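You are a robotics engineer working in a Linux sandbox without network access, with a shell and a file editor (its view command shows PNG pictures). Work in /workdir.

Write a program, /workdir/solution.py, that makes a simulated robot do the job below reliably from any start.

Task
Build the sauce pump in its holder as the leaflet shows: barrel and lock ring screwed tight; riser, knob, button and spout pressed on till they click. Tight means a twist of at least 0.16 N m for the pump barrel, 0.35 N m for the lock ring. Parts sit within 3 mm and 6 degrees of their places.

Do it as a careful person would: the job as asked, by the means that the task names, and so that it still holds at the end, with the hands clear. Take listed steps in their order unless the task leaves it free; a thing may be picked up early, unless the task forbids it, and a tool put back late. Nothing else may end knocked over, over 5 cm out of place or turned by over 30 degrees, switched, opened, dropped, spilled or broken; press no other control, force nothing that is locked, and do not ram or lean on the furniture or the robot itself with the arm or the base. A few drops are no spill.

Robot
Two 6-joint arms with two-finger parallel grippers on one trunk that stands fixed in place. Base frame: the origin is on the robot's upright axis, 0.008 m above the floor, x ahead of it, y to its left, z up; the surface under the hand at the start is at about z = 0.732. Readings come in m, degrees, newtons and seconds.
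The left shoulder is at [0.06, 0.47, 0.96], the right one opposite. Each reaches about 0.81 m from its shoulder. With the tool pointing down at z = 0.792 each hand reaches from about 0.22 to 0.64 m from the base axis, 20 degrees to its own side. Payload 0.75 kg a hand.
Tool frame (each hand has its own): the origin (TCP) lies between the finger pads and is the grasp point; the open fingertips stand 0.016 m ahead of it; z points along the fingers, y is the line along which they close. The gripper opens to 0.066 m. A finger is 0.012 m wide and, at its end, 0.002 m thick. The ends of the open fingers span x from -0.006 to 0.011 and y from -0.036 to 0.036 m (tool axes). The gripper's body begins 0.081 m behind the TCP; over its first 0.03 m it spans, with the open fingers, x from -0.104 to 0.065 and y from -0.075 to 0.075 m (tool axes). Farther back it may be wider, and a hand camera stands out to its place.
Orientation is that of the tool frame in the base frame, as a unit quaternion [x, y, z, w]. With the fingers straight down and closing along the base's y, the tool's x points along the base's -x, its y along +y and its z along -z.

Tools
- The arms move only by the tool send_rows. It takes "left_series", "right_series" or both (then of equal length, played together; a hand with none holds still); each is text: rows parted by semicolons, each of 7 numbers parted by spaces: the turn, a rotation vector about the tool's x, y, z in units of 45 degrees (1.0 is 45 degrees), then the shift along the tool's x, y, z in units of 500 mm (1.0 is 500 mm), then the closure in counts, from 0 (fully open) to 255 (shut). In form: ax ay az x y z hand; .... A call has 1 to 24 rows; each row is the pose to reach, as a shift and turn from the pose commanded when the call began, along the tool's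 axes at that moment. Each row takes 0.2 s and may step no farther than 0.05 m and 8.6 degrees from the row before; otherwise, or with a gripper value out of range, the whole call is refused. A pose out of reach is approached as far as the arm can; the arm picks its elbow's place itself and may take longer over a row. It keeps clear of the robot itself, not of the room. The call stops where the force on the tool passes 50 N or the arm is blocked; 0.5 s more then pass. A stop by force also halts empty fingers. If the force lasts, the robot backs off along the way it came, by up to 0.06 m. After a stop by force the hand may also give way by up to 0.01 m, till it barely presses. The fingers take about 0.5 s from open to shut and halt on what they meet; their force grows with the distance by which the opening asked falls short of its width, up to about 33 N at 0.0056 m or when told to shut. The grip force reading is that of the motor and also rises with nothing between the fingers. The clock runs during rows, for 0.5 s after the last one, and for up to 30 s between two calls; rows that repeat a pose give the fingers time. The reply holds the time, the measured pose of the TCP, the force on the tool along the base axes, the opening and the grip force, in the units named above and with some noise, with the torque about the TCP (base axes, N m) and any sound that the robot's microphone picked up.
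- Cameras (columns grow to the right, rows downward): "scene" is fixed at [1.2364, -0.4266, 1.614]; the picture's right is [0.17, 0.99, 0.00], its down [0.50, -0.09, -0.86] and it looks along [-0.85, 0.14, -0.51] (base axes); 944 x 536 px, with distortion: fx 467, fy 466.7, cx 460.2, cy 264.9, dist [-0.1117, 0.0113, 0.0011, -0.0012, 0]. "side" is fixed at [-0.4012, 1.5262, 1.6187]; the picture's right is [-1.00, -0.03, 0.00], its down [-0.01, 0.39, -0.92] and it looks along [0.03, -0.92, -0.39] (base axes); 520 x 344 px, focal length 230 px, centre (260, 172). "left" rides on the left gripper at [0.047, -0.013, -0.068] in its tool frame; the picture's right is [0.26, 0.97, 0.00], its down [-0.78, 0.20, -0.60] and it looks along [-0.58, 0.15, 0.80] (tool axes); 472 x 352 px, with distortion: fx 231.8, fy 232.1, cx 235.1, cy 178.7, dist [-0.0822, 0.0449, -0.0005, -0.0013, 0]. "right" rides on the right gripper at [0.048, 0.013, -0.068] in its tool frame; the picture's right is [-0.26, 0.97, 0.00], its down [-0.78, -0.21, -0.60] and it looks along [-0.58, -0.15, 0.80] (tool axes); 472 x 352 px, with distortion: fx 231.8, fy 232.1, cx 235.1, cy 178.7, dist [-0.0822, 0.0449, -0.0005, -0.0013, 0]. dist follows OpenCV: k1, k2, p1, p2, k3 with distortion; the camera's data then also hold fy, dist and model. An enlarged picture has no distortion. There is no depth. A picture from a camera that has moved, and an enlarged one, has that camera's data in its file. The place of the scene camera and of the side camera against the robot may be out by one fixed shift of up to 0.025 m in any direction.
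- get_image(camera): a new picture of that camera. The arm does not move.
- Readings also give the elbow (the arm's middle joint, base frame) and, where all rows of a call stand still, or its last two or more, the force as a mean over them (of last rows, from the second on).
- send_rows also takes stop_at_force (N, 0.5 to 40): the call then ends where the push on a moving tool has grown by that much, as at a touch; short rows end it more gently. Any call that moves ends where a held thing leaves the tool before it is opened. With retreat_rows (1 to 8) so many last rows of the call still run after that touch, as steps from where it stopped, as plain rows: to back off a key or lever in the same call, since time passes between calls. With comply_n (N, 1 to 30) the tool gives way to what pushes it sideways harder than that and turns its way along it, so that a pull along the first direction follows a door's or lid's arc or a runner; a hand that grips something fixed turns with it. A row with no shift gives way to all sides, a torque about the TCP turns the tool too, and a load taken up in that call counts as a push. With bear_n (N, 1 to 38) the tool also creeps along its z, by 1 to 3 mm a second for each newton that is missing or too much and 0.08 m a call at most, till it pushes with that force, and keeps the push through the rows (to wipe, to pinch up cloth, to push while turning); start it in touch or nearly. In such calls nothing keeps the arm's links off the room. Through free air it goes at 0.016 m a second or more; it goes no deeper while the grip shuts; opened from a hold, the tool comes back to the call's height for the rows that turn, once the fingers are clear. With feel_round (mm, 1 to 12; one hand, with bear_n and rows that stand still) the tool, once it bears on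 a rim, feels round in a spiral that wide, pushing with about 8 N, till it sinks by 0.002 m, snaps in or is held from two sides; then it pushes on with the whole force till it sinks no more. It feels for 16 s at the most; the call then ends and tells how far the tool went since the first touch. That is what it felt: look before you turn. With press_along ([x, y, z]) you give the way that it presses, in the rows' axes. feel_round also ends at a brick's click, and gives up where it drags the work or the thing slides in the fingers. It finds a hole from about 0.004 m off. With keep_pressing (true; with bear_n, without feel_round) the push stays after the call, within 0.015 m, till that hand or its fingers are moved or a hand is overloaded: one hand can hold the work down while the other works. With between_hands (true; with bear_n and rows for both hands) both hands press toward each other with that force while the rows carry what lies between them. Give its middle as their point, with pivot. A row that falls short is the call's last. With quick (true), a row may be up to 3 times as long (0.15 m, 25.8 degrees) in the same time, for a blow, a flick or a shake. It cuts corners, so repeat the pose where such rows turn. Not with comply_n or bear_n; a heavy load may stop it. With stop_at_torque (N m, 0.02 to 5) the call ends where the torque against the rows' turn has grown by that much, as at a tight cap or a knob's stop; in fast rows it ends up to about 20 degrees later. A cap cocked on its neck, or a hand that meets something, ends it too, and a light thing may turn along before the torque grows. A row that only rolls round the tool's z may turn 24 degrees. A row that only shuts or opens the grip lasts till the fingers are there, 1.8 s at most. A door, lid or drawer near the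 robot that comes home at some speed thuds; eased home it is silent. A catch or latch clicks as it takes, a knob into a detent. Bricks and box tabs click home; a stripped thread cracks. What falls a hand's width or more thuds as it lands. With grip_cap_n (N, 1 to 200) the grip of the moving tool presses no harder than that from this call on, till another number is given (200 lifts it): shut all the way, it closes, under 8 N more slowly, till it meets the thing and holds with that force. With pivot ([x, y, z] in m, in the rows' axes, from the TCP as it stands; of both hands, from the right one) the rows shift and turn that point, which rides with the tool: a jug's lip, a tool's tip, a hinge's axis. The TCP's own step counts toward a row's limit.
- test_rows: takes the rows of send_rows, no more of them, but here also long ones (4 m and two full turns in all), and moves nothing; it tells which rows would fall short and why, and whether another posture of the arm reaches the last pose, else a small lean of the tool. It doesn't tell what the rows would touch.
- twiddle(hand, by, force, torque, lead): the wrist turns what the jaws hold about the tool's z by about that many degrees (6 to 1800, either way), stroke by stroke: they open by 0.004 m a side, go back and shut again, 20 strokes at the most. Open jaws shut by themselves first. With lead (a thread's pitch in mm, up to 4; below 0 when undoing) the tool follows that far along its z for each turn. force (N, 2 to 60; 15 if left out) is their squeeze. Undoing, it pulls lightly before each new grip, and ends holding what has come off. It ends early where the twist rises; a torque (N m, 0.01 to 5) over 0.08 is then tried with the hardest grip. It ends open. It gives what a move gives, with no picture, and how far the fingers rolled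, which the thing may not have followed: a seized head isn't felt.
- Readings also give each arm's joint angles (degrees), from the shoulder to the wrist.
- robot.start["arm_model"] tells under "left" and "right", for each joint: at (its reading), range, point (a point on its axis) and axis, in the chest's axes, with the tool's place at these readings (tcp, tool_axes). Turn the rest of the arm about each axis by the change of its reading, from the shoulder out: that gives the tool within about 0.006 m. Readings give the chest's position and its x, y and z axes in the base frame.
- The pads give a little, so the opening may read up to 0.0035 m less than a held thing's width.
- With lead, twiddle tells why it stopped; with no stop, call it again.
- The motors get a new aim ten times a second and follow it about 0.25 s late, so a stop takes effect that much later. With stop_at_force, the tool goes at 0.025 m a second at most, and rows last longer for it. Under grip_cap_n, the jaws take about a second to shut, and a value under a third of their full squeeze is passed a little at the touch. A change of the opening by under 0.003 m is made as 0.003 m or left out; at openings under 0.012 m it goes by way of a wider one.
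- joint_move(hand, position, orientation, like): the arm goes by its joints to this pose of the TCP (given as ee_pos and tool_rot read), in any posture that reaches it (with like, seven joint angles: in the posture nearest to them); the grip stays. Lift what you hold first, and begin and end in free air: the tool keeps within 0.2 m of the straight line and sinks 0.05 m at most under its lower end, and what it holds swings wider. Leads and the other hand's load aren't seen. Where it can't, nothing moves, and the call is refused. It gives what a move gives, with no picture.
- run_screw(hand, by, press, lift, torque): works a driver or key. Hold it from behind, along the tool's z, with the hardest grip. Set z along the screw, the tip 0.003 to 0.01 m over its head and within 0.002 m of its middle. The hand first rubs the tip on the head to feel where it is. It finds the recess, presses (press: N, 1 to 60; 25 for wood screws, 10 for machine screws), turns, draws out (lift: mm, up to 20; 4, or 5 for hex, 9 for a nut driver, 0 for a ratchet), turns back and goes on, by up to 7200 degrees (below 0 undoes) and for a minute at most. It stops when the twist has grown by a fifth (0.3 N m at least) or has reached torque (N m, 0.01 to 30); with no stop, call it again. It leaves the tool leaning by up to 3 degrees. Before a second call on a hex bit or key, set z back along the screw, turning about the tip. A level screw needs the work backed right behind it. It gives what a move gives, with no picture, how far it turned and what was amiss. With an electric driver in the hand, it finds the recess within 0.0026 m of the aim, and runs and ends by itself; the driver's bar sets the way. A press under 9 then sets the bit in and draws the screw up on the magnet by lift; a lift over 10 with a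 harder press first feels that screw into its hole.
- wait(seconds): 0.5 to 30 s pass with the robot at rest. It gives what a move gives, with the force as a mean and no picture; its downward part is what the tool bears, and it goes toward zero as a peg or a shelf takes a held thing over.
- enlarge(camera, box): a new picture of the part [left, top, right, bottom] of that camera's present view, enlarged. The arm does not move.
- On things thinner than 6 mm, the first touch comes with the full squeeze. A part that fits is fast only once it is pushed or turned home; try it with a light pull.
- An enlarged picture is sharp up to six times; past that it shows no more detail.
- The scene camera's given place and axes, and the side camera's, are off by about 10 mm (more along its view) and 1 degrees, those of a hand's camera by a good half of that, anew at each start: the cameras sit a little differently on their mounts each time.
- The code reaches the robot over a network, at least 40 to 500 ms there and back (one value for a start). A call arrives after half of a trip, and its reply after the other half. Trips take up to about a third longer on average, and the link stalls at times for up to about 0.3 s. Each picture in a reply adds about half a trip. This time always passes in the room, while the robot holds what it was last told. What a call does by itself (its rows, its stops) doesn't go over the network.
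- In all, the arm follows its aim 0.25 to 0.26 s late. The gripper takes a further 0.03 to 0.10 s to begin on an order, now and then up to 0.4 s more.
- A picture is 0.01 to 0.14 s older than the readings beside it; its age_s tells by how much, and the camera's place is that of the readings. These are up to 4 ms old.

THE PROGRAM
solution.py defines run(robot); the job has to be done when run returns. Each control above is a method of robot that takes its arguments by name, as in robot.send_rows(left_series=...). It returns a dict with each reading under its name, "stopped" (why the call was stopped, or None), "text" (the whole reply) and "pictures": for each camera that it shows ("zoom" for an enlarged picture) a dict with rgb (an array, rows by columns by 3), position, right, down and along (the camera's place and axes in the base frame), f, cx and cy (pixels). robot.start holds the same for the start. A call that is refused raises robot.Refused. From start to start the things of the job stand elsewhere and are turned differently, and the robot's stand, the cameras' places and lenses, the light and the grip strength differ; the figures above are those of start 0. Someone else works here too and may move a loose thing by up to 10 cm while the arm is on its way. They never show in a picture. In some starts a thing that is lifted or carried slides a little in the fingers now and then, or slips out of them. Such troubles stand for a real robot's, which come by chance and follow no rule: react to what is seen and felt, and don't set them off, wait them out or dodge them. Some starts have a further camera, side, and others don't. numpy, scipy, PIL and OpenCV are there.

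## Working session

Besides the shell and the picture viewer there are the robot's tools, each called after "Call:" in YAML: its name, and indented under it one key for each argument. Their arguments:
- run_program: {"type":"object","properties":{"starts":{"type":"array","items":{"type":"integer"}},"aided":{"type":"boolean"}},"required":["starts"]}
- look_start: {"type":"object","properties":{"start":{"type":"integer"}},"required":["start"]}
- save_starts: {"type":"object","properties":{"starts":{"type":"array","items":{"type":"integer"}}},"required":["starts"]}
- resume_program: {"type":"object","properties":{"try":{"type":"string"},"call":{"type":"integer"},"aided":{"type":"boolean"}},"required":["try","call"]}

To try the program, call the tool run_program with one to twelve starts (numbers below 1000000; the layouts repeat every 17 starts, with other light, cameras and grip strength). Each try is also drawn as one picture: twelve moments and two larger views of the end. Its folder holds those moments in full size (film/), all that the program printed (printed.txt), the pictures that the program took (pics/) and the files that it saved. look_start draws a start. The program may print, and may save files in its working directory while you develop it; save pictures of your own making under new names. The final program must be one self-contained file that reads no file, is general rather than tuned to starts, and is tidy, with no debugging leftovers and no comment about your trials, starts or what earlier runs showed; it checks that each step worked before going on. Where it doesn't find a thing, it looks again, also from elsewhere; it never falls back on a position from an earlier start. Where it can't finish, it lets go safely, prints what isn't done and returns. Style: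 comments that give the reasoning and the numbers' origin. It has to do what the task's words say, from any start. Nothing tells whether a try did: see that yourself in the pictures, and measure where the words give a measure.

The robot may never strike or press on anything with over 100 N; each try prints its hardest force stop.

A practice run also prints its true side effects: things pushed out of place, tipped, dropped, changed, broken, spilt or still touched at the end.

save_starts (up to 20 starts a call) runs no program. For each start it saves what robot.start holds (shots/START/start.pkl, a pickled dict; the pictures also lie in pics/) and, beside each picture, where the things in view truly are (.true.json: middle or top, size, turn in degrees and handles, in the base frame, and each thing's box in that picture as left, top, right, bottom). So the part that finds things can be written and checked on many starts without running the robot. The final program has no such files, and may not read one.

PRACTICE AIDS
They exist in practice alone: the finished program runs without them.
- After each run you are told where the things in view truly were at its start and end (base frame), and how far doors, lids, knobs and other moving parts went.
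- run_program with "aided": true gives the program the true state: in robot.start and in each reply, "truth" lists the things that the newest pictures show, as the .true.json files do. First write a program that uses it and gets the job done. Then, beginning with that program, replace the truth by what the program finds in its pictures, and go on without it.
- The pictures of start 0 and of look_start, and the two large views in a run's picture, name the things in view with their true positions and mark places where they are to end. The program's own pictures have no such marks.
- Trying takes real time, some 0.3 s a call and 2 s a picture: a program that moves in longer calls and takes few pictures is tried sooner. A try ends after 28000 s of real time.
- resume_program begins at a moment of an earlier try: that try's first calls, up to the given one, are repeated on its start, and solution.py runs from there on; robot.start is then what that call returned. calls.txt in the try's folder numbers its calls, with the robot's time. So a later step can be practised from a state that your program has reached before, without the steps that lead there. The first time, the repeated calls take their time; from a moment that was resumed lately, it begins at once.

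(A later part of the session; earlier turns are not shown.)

View /workdir/tmp/leaf0.png

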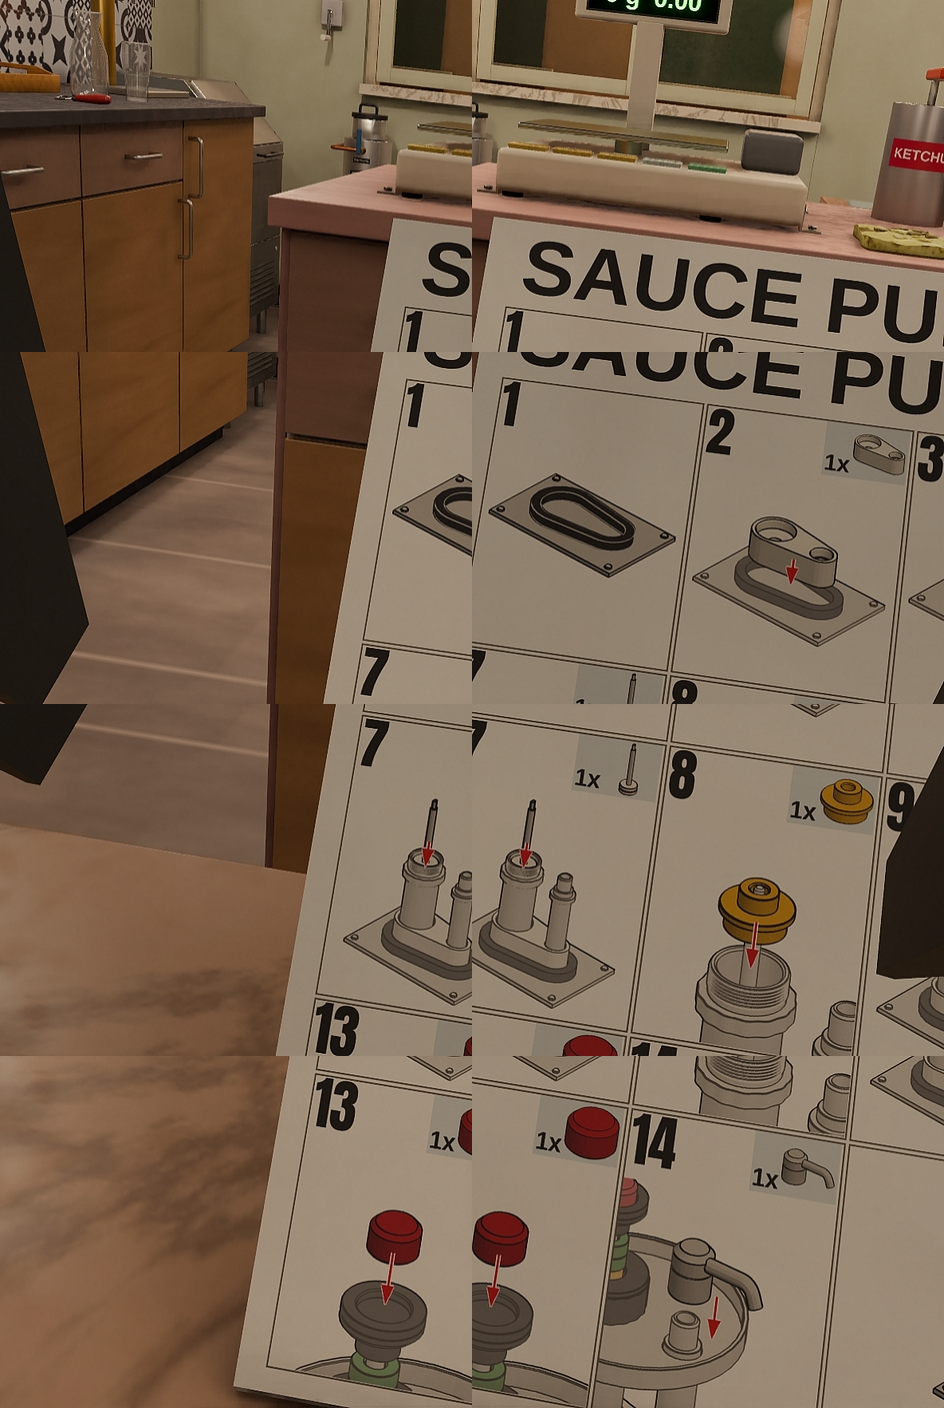

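View /workdir/tmp/leaf1.png

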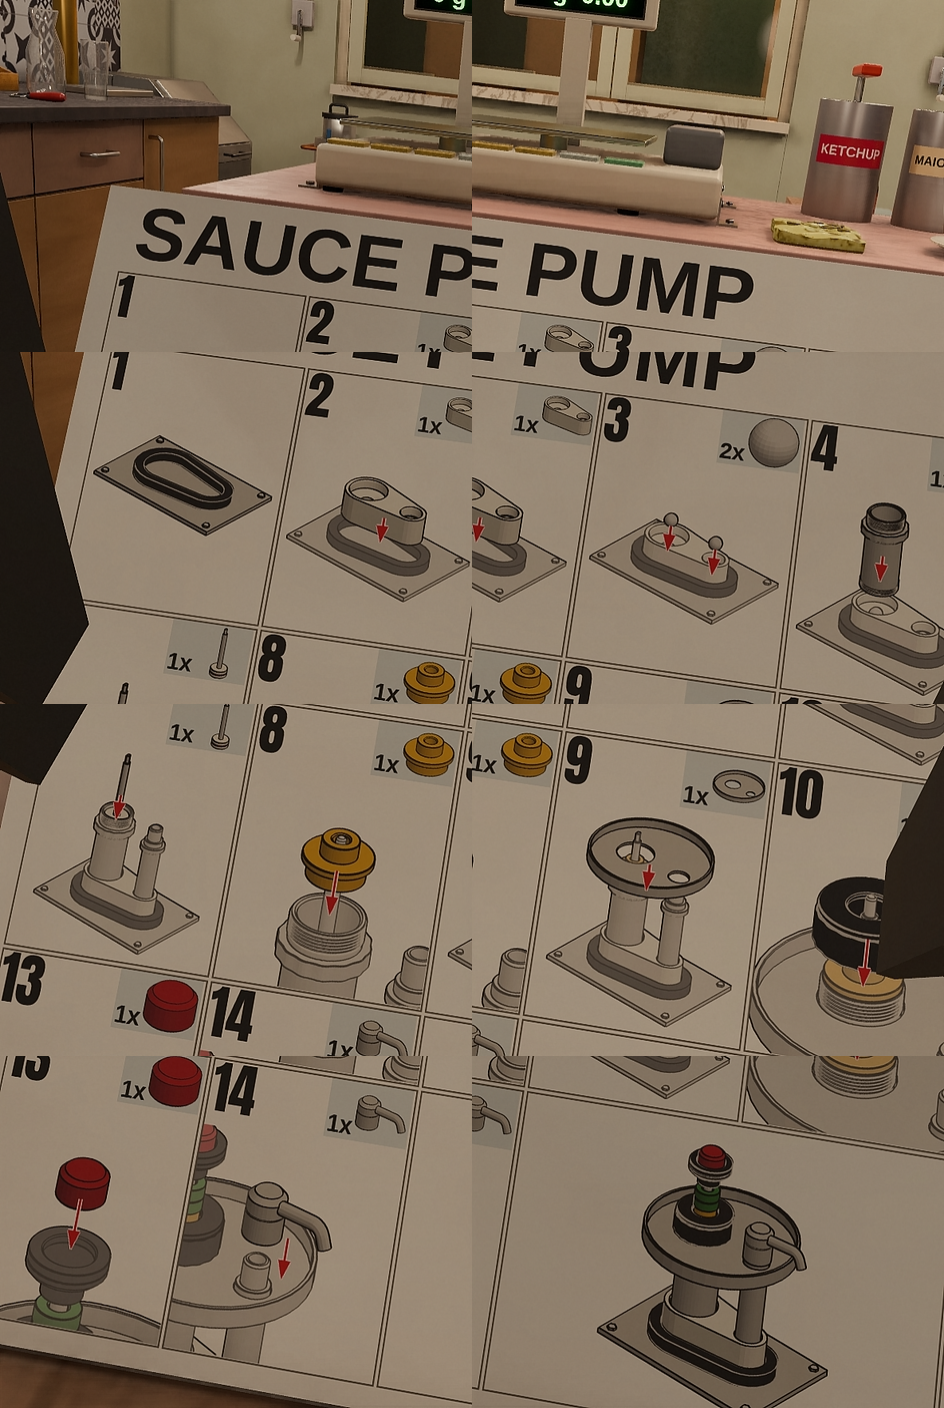

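```bash
mkdir -p /workdir/dev; cd /workdir; cat > dev/rec.py <<'E'
"""Development only: a robot wrapper that logs every call and reply."""
import pickle, numpy as np, cv2
class Rec:
    def __init__(s, robot):
        s._r=robot; s.start=robot.start; s.Refused=robot.Refused
        s._f=open('log.pkl','wb'); s._put('start',{},robot.start)
    def _put(s,name,kw,r):
        r=dict(r)
        if r.get('pictures'):
            r['pictures']={c:{**p,'rgb':cv2.imencode('.png',p['rgb'])[1]} for c,p in r['pictures'].items()}
        pickle.dump((name,kw,r),s._f); s._f.flush()
    def note(s,tag,**kw):
        pickle.dump(('note',dict(tag=tag,**kw),{}),s._f); s._f.flush()
    def __getattr__(s,name):
        def f(**kw):
            r=getattr(s._r,name)(**kw); s._put(name,kw,r); return r
        return f
def load(run):
    import glob
    p=run if '/' in str(run) else glob.glob(f'/workdir/runs/{int(run):03d}_*')[0]
    out=[]
    with open(p+'/log.pkl','rb') as f:
        while True:
            try: n,kw,r=pickle.load(f)
            except Exception: break
            for c,pic in (r.get('pictures') or {}).items(): pic['rgb']=cv2.imdecode(pic['rgb'],cv2.IMREAD_COLOR)
            out.append((n,kw,r))
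    return out
E
cat > solution.py <<'E'
import numpy as np, cv2, pickle, os, sys, time
sys.path.insert(0,'/workdir/dev')
from rec import Rec
from scipy.spatial.transform import Rotation as Rot
def run(robot):
    robot=Rec(robot)
    R=Rot.from_euler('y',-35,degrees=True)*Rot.from_quat([0,1,0,0])
    r=robot.joint_move(hand='left',position=[0.35,0.35,1.05],orientation=[0,1,0,0])
    for y in (-0.06,-0.17):
        r=robot.joint_move(hand='right',position=[0.56,y,1.02],orientation=list(R.as_quat()))
        r=robot.get_image(camera='right')
        for x0 in (130,210):
          for y0 in (30,90,150):
            r=robot.enlarge(camera='right',box=[x0,y0,x0+100,y0+75])
    print(r['truth'])
    t=time.time()
    r=robot.send_rows(right_series='0 0 0 0 0 -0.02 0; 0 0 0 0 0 -0.04 0')
    print(time.time()-t, r.keys(), r['text'], r.get('pictures',{}).keys())
    t=time.time()
    r=robot.test_rows(right_series='0 0 0 0 0 -0.02 0; 0 0 0 0 0 -0.9 0')
    print(time.time()-t, r.keys(), r['text'])
    t=time.time()
    r=robot.wait(seconds=1)
    print(time.time()-t, r.keys(), r['text'])
    t=time.time()
    r=robot.get_image(camera='right')
    print(time.time()-t, r.keys(), r['text'])
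    t=time.time()
    r=robot.enlarge(camera='scene',box=[400,330,740,520])
    print(time.time()-t, r.keys(), r['text'],r['pictures']['zoom']['rgb'].shape)
E
```

```text
(no output)
```

Call:
run_program:
  starts: [0]
  aided: true

```text
start 0: the program ran to its end; ended at 12 s after 22 calls; force stops 0; side effects: none; picture: runs/005_start0/film.png
truly, at the start (base frame, m): valve block middle [0.311, 0.306, 0.749], turned 107.0 degrees; valve ball middle [0.617, -0.13, 0.74], turned 30.0 degrees; valve ball middle [0.635, -0.217, 0.74], turned -135.0 degrees; return spring middle [0.582, 0.163, 0.754], turned 159.0 degrees; piston middle [0.398, -0.056, 0.785], turned -65.0 degrees; rod guide middle [0.35, 0.151, 0.744], turned 177.0 degrees; pump lid middle [0.369, -0.186, 0.739], turned -90.0 degrees; portion ring middle [0.251, -0.091, 0.736], turned 17.0 degrees; portion ring middle [0.447, -0.294, 0.736], turned -92.0 degrees; pump barrel middle [0.311, 0.051, 0.757], turned -131.0 degrees; riser pipe middle [0.595, -0.039, 0.747], turned 12.0 degrees; lock ring middle [0.484, 0.354, 0.743], turned -135.0 degrees; pump knob middle [0.324, -0.052, 0.743], turned -128.0 degrees; colour button middle [0.645, -0.374, 0.739], turned 115.0 degrees; spout middle [0.619, -0.291, 0.746], turned -27.0 degrees
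truly, at the end (base frame, m): valve block middle [0.311, 0.306, 0.749], turned 107.0 degrees; valve ball middle [0.617, -0.13, 0.74], turned 30.0 degrees; valve ball middle [0.635, -0.217, 0.74], turned -135.0 degrees; return spring middle [0.582, 0.163, 0.754], turned 159.0 degrees; piston middle [0.398, -0.056, 0.785], turned -65.0 degrees; rod guide middle [0.35, 0.151, 0.744], turned 177.0 degrees; pump lid middle [0.369, -0.186, 0.739], turned -90.0 degrees; portion ring middle [0.251, -0.091, 0.736], turned 17.0 degrees; portion ring middle [0.447, -0.294, 0.736], turned -92.0 degrees; pump barrel middle [0.311, 0.051, 0.757], turned -131.0 degrees; riser pipe middle [0.595, -0.039, 0.747], turned 12.0 degrees; lock ring middle [0.484, 0.354, 0.743], turned -135.0 degrees; pump knob middle [0.324, -0.052, 0.743], turned -128.0 degrees; colour button middle [0.645, -0.374, 0.739], turned 115.0 degrees; spout middle [0.619, -0.291, 0.746], turned -27.0 degrees; drying board middle [0.553, -0.225, 0.743], turned -86.0 degrees
s']) time_s: 10.0
left_ee_pos: [0.3531, 0.3477, 1.0404]
left_tool_rot: [-0.002, 1.0, 0.004, -0.011]
left_ft_force: [5.4, -2.6, 1.0]
left_moment: [0.0, -0.17, 0.03]
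left_finger_gap: 0.066
left_grip_force: 0.0
left_joint angles: [22.6, -6.8, 0.0, 101.6, 0.1, 86.7, 22.8]
left_elbow: [0.0819, 0.461, 1.265]
right_ee_pos: [0.5514, -0.1689, 1.0099]
right_tool_rot: [-0.004, 0.959, -0.01, 0.283]
right_ft_force: [8.3, 4.8, 0.7]
right_moment: [0.07, -0.1, 0.03]
right_finger_gap: 0.066
right_grip_force: 0.1
right_joint angles: [38.5, 27.2, 0.0, 67.0, -23.6, 61.7, 44.9]
right_elbow: [0.209, -0.352, 1.2]
right joints allow a turn about the tool's z of: [130.0, -220.0]
chest position: [0.0001, -0.0, 0.96]
chest axes: [[1.0, 0.0, 0.0], [0.0, 1.0, 0.0], [0.0, 0.0, 1.0]] dict_keys([])
0.1435985565185547 dict_keys(['stopped', 'text', 'right hand would fall short', 'truth', 'pictures']) right hand would fall short: row 2 (row 2: the arm is stretched; short by 0.144 m and 0.0 degrees; no clear posture reaches the last pose from here)
0.7007918357849121 dict_keys(['stopped', 'text', 'time_s', 'left_ee_pos', 'left_tool_rot', 'left_ft_force', 'left_mean force', 'left_moment', 'left_finger_gap', 'left_grip_force', 'left_joint angles', 'left_elbow', 'right_ee_pos', 'right_tool_rot', 'right_ft_force', 'right_mean force', 'right_moment', 'right_finger_gap', 'right_grip_force', 'right_joint angles', 'right_elbow', 'chest position', 'chest axes', 'truth', 'pictures']) time_s: 11.8
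left_ee_pos: [0.3531, 0.3477, 1.0404]
left_tool_rot: [-0.002, 1.0, 0.004, -0.011]
left_ft_force: [5.1, -2.6, 0.5]
left_mean force: [5.56, -2.76, 1.01]
left_moment: [-0.05, -0.17, -0.02]
left_finger_gap: 0.066
left_grip_force: 0.1
left_joint angles: [22.6, -6.8, 0.0, 101.6, 0.1, 86.7, 22.8]
left_elbow: [0.0819, 0.461, 1.265]
right_ee_pos: [0.5511, -0.1689, 1.0099]
right_tool_rot: [-0.003, 0.959, -0.011, 0.283]
right_ft_force: [7.1, 5.5, 0.1]
right_mean force: [7.84, 5.81, 0.59]
right_moment: [0.1, -0.06, 0.1]
right_finger_gap: 0.066
right_grip_force: 0.1
right_joint angles: [38.5, 27.2, 0.0, 67.0, -23.6, 61.8, 44.9]
right_elbow: [0.209, -0.352, 1.2]
chest position: [0.0001, -0.0, 0.96]
chest axes: [[1.0, 0.0, 0.0], [0.0, 1.0, 0.0], [0.0, 0.0, 1.0]]
0.4468710422515869 dict_keys(['stopped', 'text', 'taken', 'truth', 'pictures']) taken
0.9851841926574707 dict_keys(['stopped', 'text', '2.53 times; it has an f, cx and cy of its own', 'truth', 'pictures']) 2.53 times; it has an f, cx and cy of its own (536, 944, 3)
```

```bash
cd /workdir; cut -c1-300 runs/005_start0/printed.txt | head -3; python3 -c "
import cv2,numpy as np,glob
fs=sorted(glob.glob('runs/005_start0/pics/0*_zoom.png'))
ims=[cv2.resize(cv2.imread(f),(472,352))[::-1,::-1] for f in fs]
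a=ims[0:6]; b=ims[6:12]
g=np.vstack([np.hstack([a[3+j],a[j],b[3+j],b[j]]) for j in (2,1,0)])
cv2.imwrite(f'tmp/leaf0.png',g)
print(fs[-1])
"
```

```text
[{'name': 'valve block', 'centre': [0.311, 0.306, 0.749], 'size': [0.112, 0.056, 0.034], 'yaw': 107.0, 'tilt': 0, 'foot_top_z': [0.732, 0.766]}, {'name': 'valve ball', 'centre': [0.617, -0.13, 0.74], 'size': [0.016, 0.016, 0.016], 'yaw': 30.0, 'tilt': 0, 'foot_top_z': [0.732, 0.748]}, {'name': 'valv
0.5666005611419678 dict_keys(['stopped', 'text', 'time_s', 'left_ee_pos', 'left_tool_rot', 'left_ft_force', 'left_moment', 'left_finger_gap', 'left_grip_force', 'left_joint angles', 'left_elbow', 'right_ee_pos', 'right_tool_rot', 'right_ft_force', 'right_moment', 'right_finger_gap', 'right_grip_forc
left_ee_pos: [0.3531, 0.3477, 1.0404]
runs/005_start0/pics/024_zoom.png
```

View /workdir/tmp/leaf0.png

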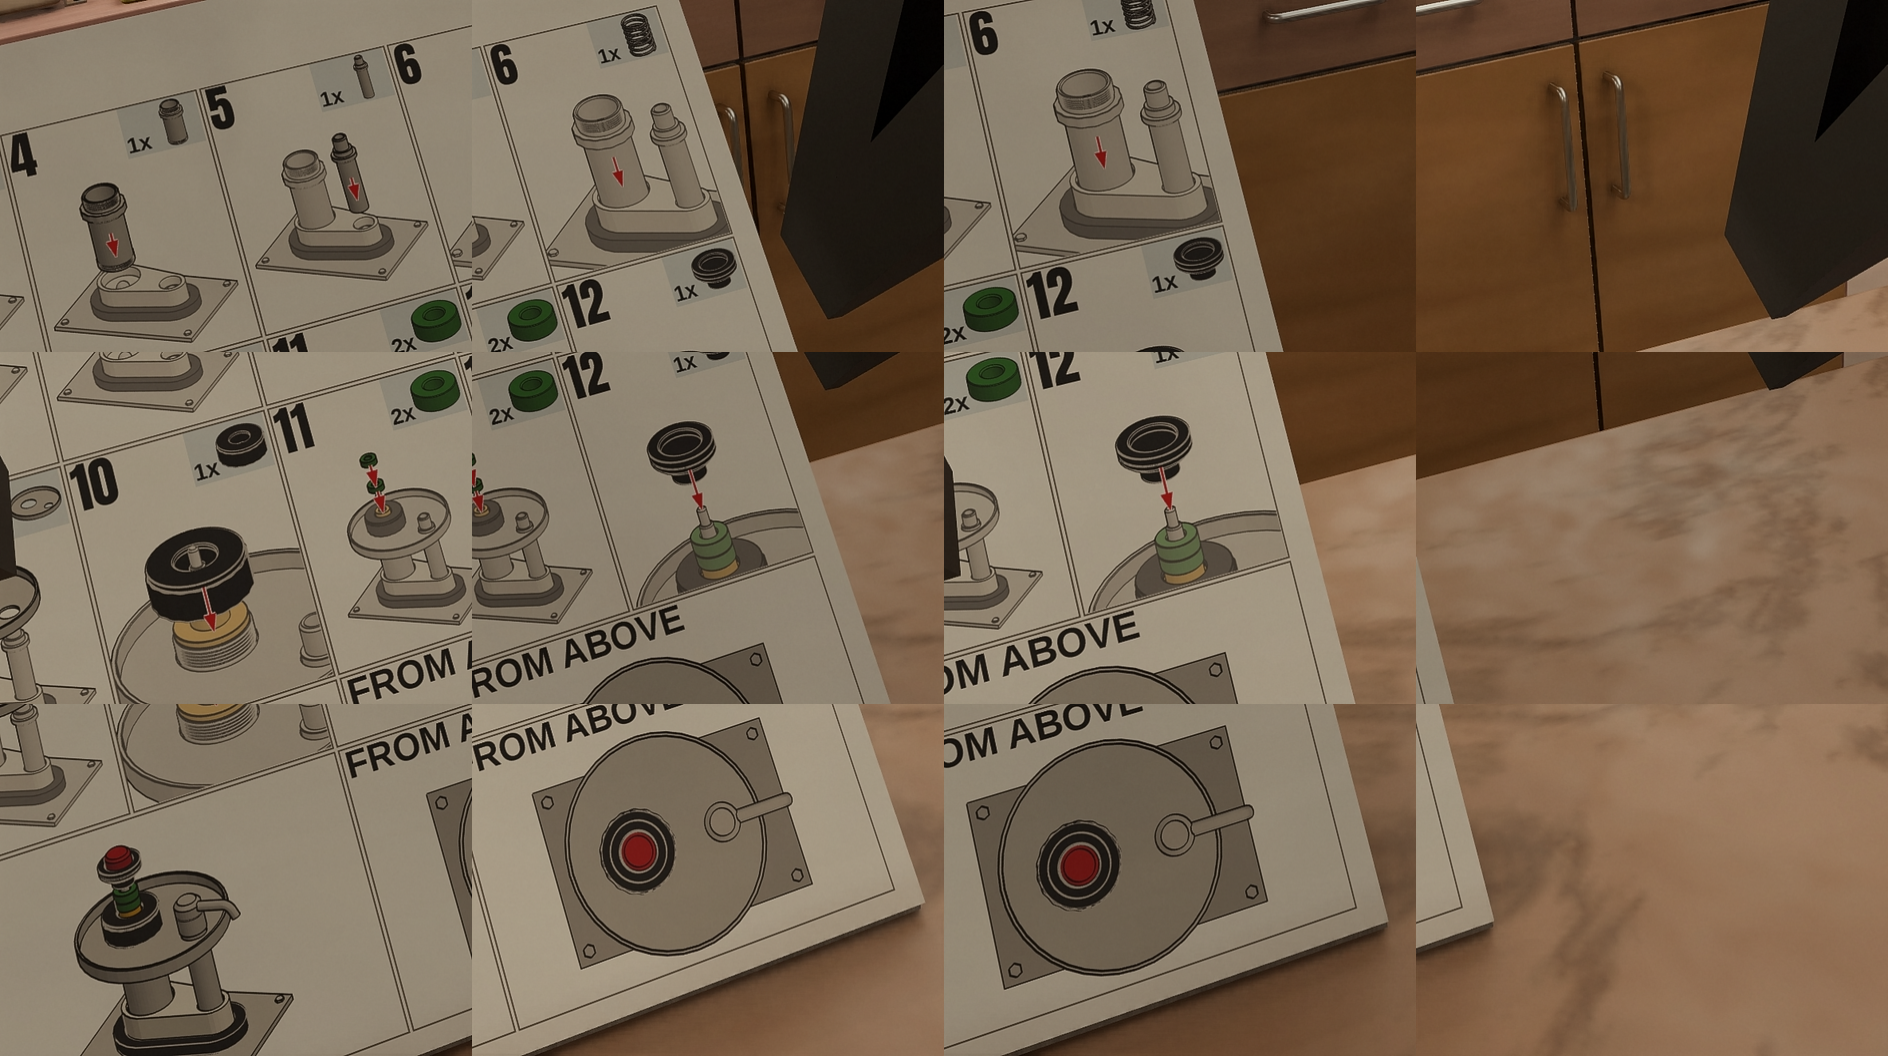

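```bash
cd /workdir; cat > dev/kin.py <<'E'
import numpy as np
from scipy.spatial.transform import Rotation as Rot
def rv(v): return Rot.from_rotvec(v).as_matrix()
def lg(R): return Rot.from_matrix(R).as_rotvec()
def pose(R,p):
    T=np.eye(4); T[:3,:3]=R; T[:3,3]=p; return T
def inv(T):
    R=T[:3,:3].T; return pose(R,-R@T[:3,3])
def Rz(d): return rv([0,0,np.radians(d)])
def Ry(d): return rv([0,np.radians(d),0])
def Rx(d): return rv([np.radians(d),0,0])
DOWN=np.diag([-1.,1,-1])
J=[0,1,3,4,5,6]
class Kin:
    def __init__(s,hand):
        s.sg=-1 if hand=='left' else 1
        s.sh=np.array([0.06,-0.47*s.sg,0.96])
    def frames(s,q):
        g=s.sg
        R=rv([0,0,g*q[0]]); P=[s.sh,s.sh]; A=[np.array([0,0,g*1.]),R[:,1]]
        R=R@rv([0,q[1],0]); p=s.sh+R@[0.06,0,0.3]; P.append(p); A.append(R[:,1])
        R=R@rv([0,q[2]-np.pi/2,0]); p=p+R@[0.3,0,0]; P.append(p); A.append(g*R[:,0])
        R=R@rv([g*q[3],0,0]); P.append(p); A.append(R[:,1])
        R=R@rv([0,q[4],0]); P.append(p); A.append(g*R[:,0])
        R=R@rv([g*q[5],0,0]); p=p+R@[0.1997,0,0]
        return pose(R@np.array([[0,0,1],[0,1,0],[-1,0,0.]]),p),np.array(P),np.array(A)
    def fk(s,q): return s.frames(q)[0]
    def jac(s,q):
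        T,P,A=s.frames(q)
        return T,np.vstack([np.cross(A,T[:3,3]-P).T,A.T])
    def ik(s,T,q):
        q=np.array(q,float)
        for i in range(40):
            F,Jm=s.jac(q)
            e=np.r_[T[:3,3]-F[:3,3],lg(T[:3,:3]@F[:3,:3].T)]
            if np.abs(e).max()<1e-7: break
            d=np.linalg.solve(Jm.T@Jm+1e-8*np.eye(6),Jm.T@e); q+=d/max(1,np.abs(d).max()/0.4)
        return q
def read_pose(r,h): return pose(Rot.from_quat(r[h+'_tool_rot']).as_matrix(),r[h+'_ee_pos'])
def read_q(r,h): return np.radians(np.array(r[h+'_joint angles'])[J])
def cam_pose(p):
    R=np.array([p['right'],p['down'],p['along']]).T; u,_,v=np.linalg.svd(R); return pose(u@v,p['position'])
def rowtext(T0,Ts,g):
    out=[]
    for T in Ts:
        D=inv(T0)@T
        out.append(' '.join(f'{x:.6f}' for x in np.r_[np.degrees(lg(D[:3,:3]))/45,D[:3,3]/0.5])+f' {g}')
    return ';'.join(out)
def interp(A,B,dp=0.04,da=8):
    w=lg(A[:3,:3].T@B[:3,:3]); n=int(np.ceil(max(np.linalg.norm(B[:3,3]-A[:3,3])/dp,np.degrees(np.linalg.norm(w))/da,1e-6)))
    return [pose(A[:3,:3]@rv(w*k/n),A[:3,3]+(B[:3,3]-A[:3,3])*k/n) for k in range(1,n+1)]
E
python3 - <<'E'
import sys,pickle; sys.path.insert(0,'/workdir/dev')
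from kin import *
np.set_printoptions(precision=4,suppress=True)
for i in range(4):
    s=pickle.load(open(f'/workdir/shots/{i}/start.pkl','rb'))
    for h in('left','right'):
        m=s['arm_model'][h]; T=Kin(h).fk(np.radians(np.array(m['at'])[J]))
        print(h,(T[:3,3]-np.array(m['tcp'])-[0,0,.96])*1e3, np.degrees(lg(T[:3,:3]@np.array(m['tool_axes']))), (T[:3,3]-s[h+'_ee_pos'])*1e3, (inv(T)@cam_pose(s['pictures'][h]))[:3].ravel(), s['pictures'][h]['f'],s['pictures'][h]['rgb'].shape)
E
cat > solution.py <<'E'
import numpy as np, sys
sys.path.insert(0,'/workdir/dev')
from rec import Rec
from kin import *
def run(robot):
    robot=Rec(robot)
    rng=np.random.default_rng(1)
    def jm(h,T):
        r=robot.joint_move(hand=h,position=list(T[:3,3]),orientation=list(Rot.from_matrix(T[:3,:3]).as_quat()))
        robot.note('cmd',h=h,T=T); return r
    def go(h,A,B):
        Ts=interp(A,B)
        while Ts:
            r=robot.send_rows(**{h+'_series':rowtext(A,Ts[:24],0)}); A=Ts[:24][-1]; Ts=Ts[24:]
        robot.note('cmd',h=h,T=B); return r
    jm('right',pose(Rz(30)@DOWN,[0.3,-0.45,1.05]))
    h='left'; K=Kin(h)
    T=pose(Rz(-45)@DOWN,[0.48,0.05,0.92]); r=jm(h,T)
    q=K.ik(T,read_q(r,h))
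    for j in range(6):
        for d in [0.3]*8+[-0.3]*14+[0.3]*6:
            q=q.copy(); q[j]+=np.radians(d*(1 if j<3 else 2)); B=K.fk(q); go(h,T,B); T=B
E
```

```text
left [ 0.2733 -0.2872 -0.0363] [-0.0028  0.0482 -0.0467] [ 0.2733 -0.2872 -0.0363] [ 0.2573 -0.7758 -0.5762  0.0482  0.9663  0.206   0.1542 -0.0133 -0.001
 -0.5964  0.8027 -0.0678] 231.8 (352, 472, 3)
right [ 0.0904  0.4067 -0.0699] [-0.0003  0.0513  0.0497] [ 0.1904  0.5067 -0.2699] [-0.2562 -0.776  -0.5764  0.0478  0.9666 -0.2062 -0.152   0.0118 -0.0009
 -0.5961  0.8029 -0.0682] 231.8 (352, 472, 3)
left [ 0.261  -0.2866 -0.0589] [ 0.0034  0.0473 -0.046 ] [ 0.061  -0.1866 -0.0589] [ 0.2558 -0.7755 -0.5772  0.0482  0.9667  0.2048  0.1532 -0.0134 -0.0006
 -0.5972  0.8021 -0.0677] 231.8 (352, 472, 3)
right [ 0.3022  0.2678 -0.1087] [-0.0082  0.0478  0.0392] [ 0.4022  0.2678 -0.1087] [-0.2571 -0.7754 -0.5768  0.0481  0.9664 -0.2069 -0.1526  0.0121 -0.001
 -0.5966  0.8025 -0.0682] 231.8 (352, 472, 3)
left [ 0.2926 -0.1103  0.0404] [ 0.004   0.0486 -0.0387] [ 0.0926 -0.1103  0.2404] [ 0.2561 -0.7755 -0.5771  0.0485  0.9667  0.2063  0.1517 -0.0133  0.0014
 -0.5967  0.8025 -0.0676] 231.8 (352, 472, 3)
right [ 0.0828  0.3553 -0.2008] [-0.0013  0.0477  0.0456] [ 0.0828  0.3553 -0.1008] [-0.2572 -0.7751 -0.5771  0.048   0.9664 -0.2057 -0.1544  0.0119  0.0009
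 -0.5974  0.8019 -0.0684] 231.8 (352, 472, 3)
left [ 0.3411 -0.1488  0.0506] [-0.0044  0.0488 -0.0454] [0.3411 0.0512 0.0506] [ 0.2562 -0.7752 -0.5774  0.0486  0.9666  0.2054  0.1531 -0.0135 -0.0001
 -0.5974  0.802  -0.0677] 231.8 (352, 472, 3)
right [ 0.0814  0.2603 -0.2938] [-0.0066  0.0436  0.0374] [-0.0186  0.3603 -0.0938] [-0.257  -0.7752 -0.5771  0.0479  0.9664 -0.2066 -0.1529  0.0119 -0.0007
 -0.597   0.8023 -0.0683] 231.8 (352, 472, 3)
```

Call:
run_program:
  starts: [0]
  aided: true

```text
start 0: the program crashed; ended at 2 s after 2 calls; force stops 0; side effects: none; picture: runs/006_start0/film.png
truly, at the start (base frame, m): valve block middle [0.311, 0.306, 0.749], turned 107.0 degrees; valve ball middle [0.617, -0.13, 0.74], turned 30.0 degrees; valve ball middle [0.635, -0.217, 0.74], turned -135.0 degrees; return spring middle [0.582, 0.163, 0.754], turned 159.0 degrees; piston middle [0.398, -0.056, 0.785], turned -65.0 degrees; rod guide middle [0.35, 0.151, 0.744], turned 177.0 degrees; pump lid middle [0.369, -0.186, 0.739], turned -90.0 degrees; portion ring middle [0.251, -0.091, 0.736], turned 17.0 degrees; portion ring middle [0.447, -0.294, 0.736], turned -92.0 degrees; pump barrel middle [0.311, 0.051, 0.757], turned -131.0 degrees; riser pipe middle [0.595, -0.039, 0.747], turned 12.0 degrees; lock ring middle [0.484, 0.354, 0.743], turned -135.0 degrees; pump knob middle [0.324, -0.052, 0.743], turned -128.0 degrees; colour button middle [0.645, -0.374, 0.739], turned 115.0 degrees; spout middle [0.619, -0.291, 0.746], turned -27.0 degrees
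truly, at the end (base frame, m): valve block middle [0.311, 0.306, 0.749], turned 107.0 degrees; valve ball middle [0.617, -0.13, 0.74], turned 30.0 degrees; valve ball middle [0.635, -0.217, 0.74], turned -135.0 degrees; return spring middle [0.582, 0.163, 0.754], turned 159.0 degrees; piston middle [0.398, -0.056, 0.785], turned -65.0 degrees; rod guide middle [0.35, 0.151, 0.744], turned 177.0 degrees; pump lid middle [0.369, -0.186, 0.739], turned -90.0 degrees; portion ring middle [0.251, -0.091, 0.736], turned 17.0 degrees; portion ring middle [0.447, -0.294, 0.736], turned -92.0 degrees; pump barrel middle [0.311, 0.051, 0.757], turned -131.0 degrees; riser pipe middle [0.595, -0.039, 0.747], turned 12.0 degrees; lock ring middle [0.484, 0.354, 0.743], turned -135.0 degrees; pump knob middle [0.324, -0.052, 0.743], turned -128.0 degrees; colour button middle [0.645, -0.374, 0.739], turned 115.0 degrees; spout middle [0.619, -0.291, 0.746], turned -27.0 degrees; ham rose middle [0.41, -0.617, 0.744], turned -105.0 degrees
Traceback (most recent call last):
  File "solution.py", line 18, in run
    T=pose(Rz(-45)@DOWN,[0.48,0.05,0.92]); r=jm(h,T)
                                             ~~^^^^^
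  File "solution.py", line 9, in jm
    r=robot.joint_move(hand=h,position=list(T[:3,3]),orientation=list(Rot.from_matrix(T[:3,:3]).as_quat()))
  File "/workdir/dev/rec.py", line 16, in f
    r=getattr(s._r,name)(**kw); s._put(name,kw,r); return r
Refused: it found no way there; nothing moved
```

```bash
cd /workdir; cat >> dev/kin.py <<'E'
def project(p,X,T=None):
    T=cam_pose(p) if T is None else T
    c=(np.asarray(X)-T[:3,3])@T[:3,:3]; z=np.maximum(c[...,2],1e-3); x=c[...,0]/z; y=c[...,1]/z
    if 'dist' in p:
        k1,k2,p1,p2,k3=p['dist']; r2=np.minimum(x*x+y*y,4); s=1+r2*(k1+r2*(k2+r2*k3))
        x,y=x*s+2*p1*x*y+p2*(r2+2*x*x),y*s+p1*(r2+2*y*y)+2*p2*x*y
    return np.stack([p['f']*x+p['cx'],p.get('fy',p['f'])*y+p['cy']],-1)
E
python3 - <<'E'
import sys,pickle,json,cv2; sys.path.insert(0,'/workdir/dev')
from kin import *
from scipy.optimize import least_squares
np.set_printoptions(precision=1,suppress=True)
tiles=[]
for i in range(17):
    s=pickle.load(open(f'/workdir/shots/{i}/start.pkl','rb'))
    res=0.0025
    X,Y=np.meshgrid(np.arange(0.85,0.15,-res),np.arange(0.72,-0.75,-res),indexing='ij')
    acc=np.zeros(X.shape+(3,));W=np.zeros(X.shape)
    for h in('left','right','scene'):
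        p=s['pictures'][h]; th=json.load(open(f'/workdir/shots/{i}/pics/000_{h}.true.json'))['things']
        z0=min(t['foot_top_z'][0] for t in th if t['tilt']==0)
        H,Wd=p['rgb'].shape[:2]
        th=[t for t in th if t['box'][0]>1 and t['box'][1]>1 and t['box'][2]<Wd-2 and t['box'][3]<H-2 and 'leaflet' not in t['name']]
        P=np.array([t['centre'] for t in th]); U=np.array([[(t['box'][0]+t['box'][2])/2,(t['box'][1]+t['box'][3])/2] for t in th])
        T0=cam_pose(p)
        f=lambda x:np.r_[(project(p,P,pose(rv(x[:3])@T0[:3,:3],T0[:3,3]+x[3:]))-U).ravel(),x[3:]/0.015,x[:3]/0.1]
        x=least_squares(f,np.zeros(6),loss='soft_l1').x; T=pose(rv(x[:3])@T0[:3,:3],T0[:3,3]+x[3:])
        if h!='scene': print(i,h,len(P),np.degrees(x[:3]),x[3:]*1e3,end=' | ')
        uv=project(p,np.stack([X,Y,X*0+z0],-1),T).astype(np.float32)
        im=cv2.remap(p['rgb'],uv[...,0],uv[...,1],cv2.INTER_LINEAR).astype(float)
        w=(im.sum(-1)>0)*(1 if h=='scene' else 3)*np.clip(im.max(-1)/60,0,1)**4
        acc+=im*w[...,None];W+=w
    print()
    im=(acc/np.maximum(W,1e-9)[...,None]).astype(np.uint8).copy()
    for sy in(0.47,-0.47):
        cv2.circle(im,(int((0.72-sy)/res),int((0.85-0.06)/res)),int(0.585/res),(0,255,255),1)
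    cv2.putText(im,str(i),(5,25),0,0.9,(255,255,0),2)
    tiles.append(im)
tiles.append(tiles[0]*0)
cv2.imwrite('tmp/tops.png',np.vstack([np.hstack(tiles[r*3:r*3+3]) for r in range(6)])[...,::-1])
E
```

```text
Traceback (most recent call last):
  File "<stdin>", line 15, in <module>
KeyError: 'box'
```

View /workdir/tmp/tops.png

```text
The path /workdir/tmp/tops.png does not exist. Please provide a valid path.
```

```bash
cd /workdir; cat > tmp/tops.py <<'E'
import sys,pickle,json,cv2; sys.path.insert(0,'/workdir/dev')
from kin import *
from scipy.optimize import least_squares
np.set_printoptions(precision=1,suppress=True)
tiles=[]
for i in range(17):
    s=pickle.load(open(f'/workdir/shots/{i}/start.pkl','rb'))
    res=0.0025
    X,Y=np.meshgrid(np.arange(0.85,0.15,-res),np.arange(0.72,-0.75,-res),indexing='ij')
    acc=np.zeros(X.shape+(3,));W=np.zeros(X.shape)
    for h in('left','right','scene'):
        p=s['pictures'][h]; th=json.load(open(f'/workdir/shots/{i}/pics/000_{h}.true.json'))['things']
        z0=min(t['foot_top_z'][0] for t in th if t['tilt']==0)
        H,Wd=p['rgb'].shape[:2]
        th=[t for t in th if 'box' in t and t['box'][0]>1 and t['box'][1]>1 and t['box'][2]<Wd-2 and t['box'][3]<H-2 and 'leaflet' not in t['name']]
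        P=np.array([t['centre'] for t in th]); U=np.array([[(t['box'][0]+t['box'][2])/2,(t['box'][1]+t['box'][3])/2] for t in th])
        T0=cam_pose(p)
        f=lambda x:np.r_[(project(p,P,pose(rv(x[:3])@T0[:3,:3],T0[:3,3]+x[3:]))-U).ravel(),x[3:]/0.015,x[:3]/0.1]
        x=least_squares(f,np.zeros(6),loss='soft_l1').x if len(P) else np.zeros(6); T=pose(rv(x[:3])@T0[:3,:3],T0[:3,3]+x[3:])
        if h!='scene': print(i,h,len(P),np.degrees(x[:3]),x[3:]*1e3,end=' | ')
        uv=project(p,np.stack([X,Y,X*0+z0],-1),T).astype(np.float32)
        im=cv2.remap(p['rgb'],uv[...,0],uv[...,1],cv2.INTER_LINEAR).astype(float)
        w=(im.sum(-1)>0)*(1 if h=='scene' else 3)*np.clip(im.max(-1)/60,0,1)**4
        acc+=im*w[...,None];W+=w
    print()
    im=(acc/np.maximum(W,1e-9)[...,None]).astype(np.uint8).copy()
    for sy in(0.47,-0.47):
        cv2.circle(im,(int((0.72-sy)/res),int((0.85-0.06)/res)),int(0.585/res),(0,255,255),1)
    cv2.putText(im,str(i),(5,25),0,0.9,(255,255,0),2)
    tiles.append(im)
tiles.append(tiles[0]*0)
cv2.imwrite('tmp/tops.png',np.vstack([np.hstack(tiles[r*3:r*3+3]) for r in range(6)])[...,::-1])
E
python3 tmp/tops.py
```

```text
0 left 4 [ 1.3 -1.  -2.9] [ -7.5 -15.1  -9.1] | 0 right 11 [1.9 1.5 0.3] [ 1.2 10.1  8.2] | 
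1 left 4 [-1.4 -0.6  1.1] [-14.7  -7.    1.7] | 1 right 6 [-1.   0.6  3.5] [-2.2 -2.9 -2.1] | 
2 left 5 [-2.   0.1  1. ] [ 5.5  1.5 -5.4] | 2 right 9 [ 1.7  0.8 -1.1] [5.6 4.5 6.6] | 
3 left 8 [-3.3  2.8  1.6] [22.6 -1.7  4.8] | 3 right 8 [-0.9 -3.5  1.9] [-16.9  -1.8  -8.7] | 
4 left 6 [-2.7  4.4  0.1] [14.2 11.3 13.5] | 4 right 6 [ 0.5 -0.8  2.1] [-13.1  -0.9   3.6] | 
5 left 4 [-2.2 -2.1  0.8] [-19.4   4.2  -7.4] | 5 right 7 [-1.4 -2.  -3.3] [-3.1  2.7  2. ] | 
6 left 7 [-1.3  0.4 -3.5] [3.7 3.5 2.1] | 6 right 9 [-0.9  0.5 -1.4] [ 6.2 -2.7 -8. ] | 
7 left 2 [ 2.4 -1.7  2.9] [-1.3  2.9 20.2] | 7 right 10 [-1.3  1.6 -1.8] [-5.1  3.   0. ] | 
8 left 5 [ 1.9  2.1 -0. ] [ 8.3  4.1 -0.8] | 8 right 10 [-0.8  1.1  1.4] [ -1.    4.2 -10.5] | 
9 left 6 [ 3.7 -3.6  5. ] [  1.8 -30.5 -23. ] | 9 right 8 [-0.5  1.4  3.8] [  7.7  -6.  -12.8] | 
10 left 7 [ 1.8 -0.3  1.6] [  5.4   4.4 -19.3] | 10 right 7 [-4.  -0.   3.5] [ 4.  -3.2  5.1] | 
11 left 6 [0.8 2.8 7.4] [ 7.6 -5.9 -3.2] | 11 right 8 [-3.8 -4.9  2.3] [-13.9   6.2 -14.4] | 
12 left 5 [-1.6 -0.9  2.4] [ 2.   4.3 -2. ] | 12 right 11 [ 1.2 -1.2  3.5] [-9.6  1.3  0.6] | 
13 left 7 [-1.6 -1.7  0.7] [-7.7  1.5 -5.5] | 13 right 8 [-2.8 -4.3  0.4] [-14.4  11.2  -6.5] | 
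14 left 4 [3.5 0.9 2.4] [ 14.6 -14.3  -6.4] | 14 right 9 [ 0.5  2.2 -1.1] [11.3 -4.4 -5.2] | 
15 left 5 [-1.4  1.5  1.9] [-2.8 16.6  6.8] | 15 right 10 [1.4 0.7 3.7] [ 9.8 -1.7  8.4] | 
16 left 3 [-3.3 -3.3 -2.6] [ -6.6  -1.3 -13.2] | 16 right 9 [ 2.3  1.9 -0.6] [13.6 -3.6  4.8] | 
```

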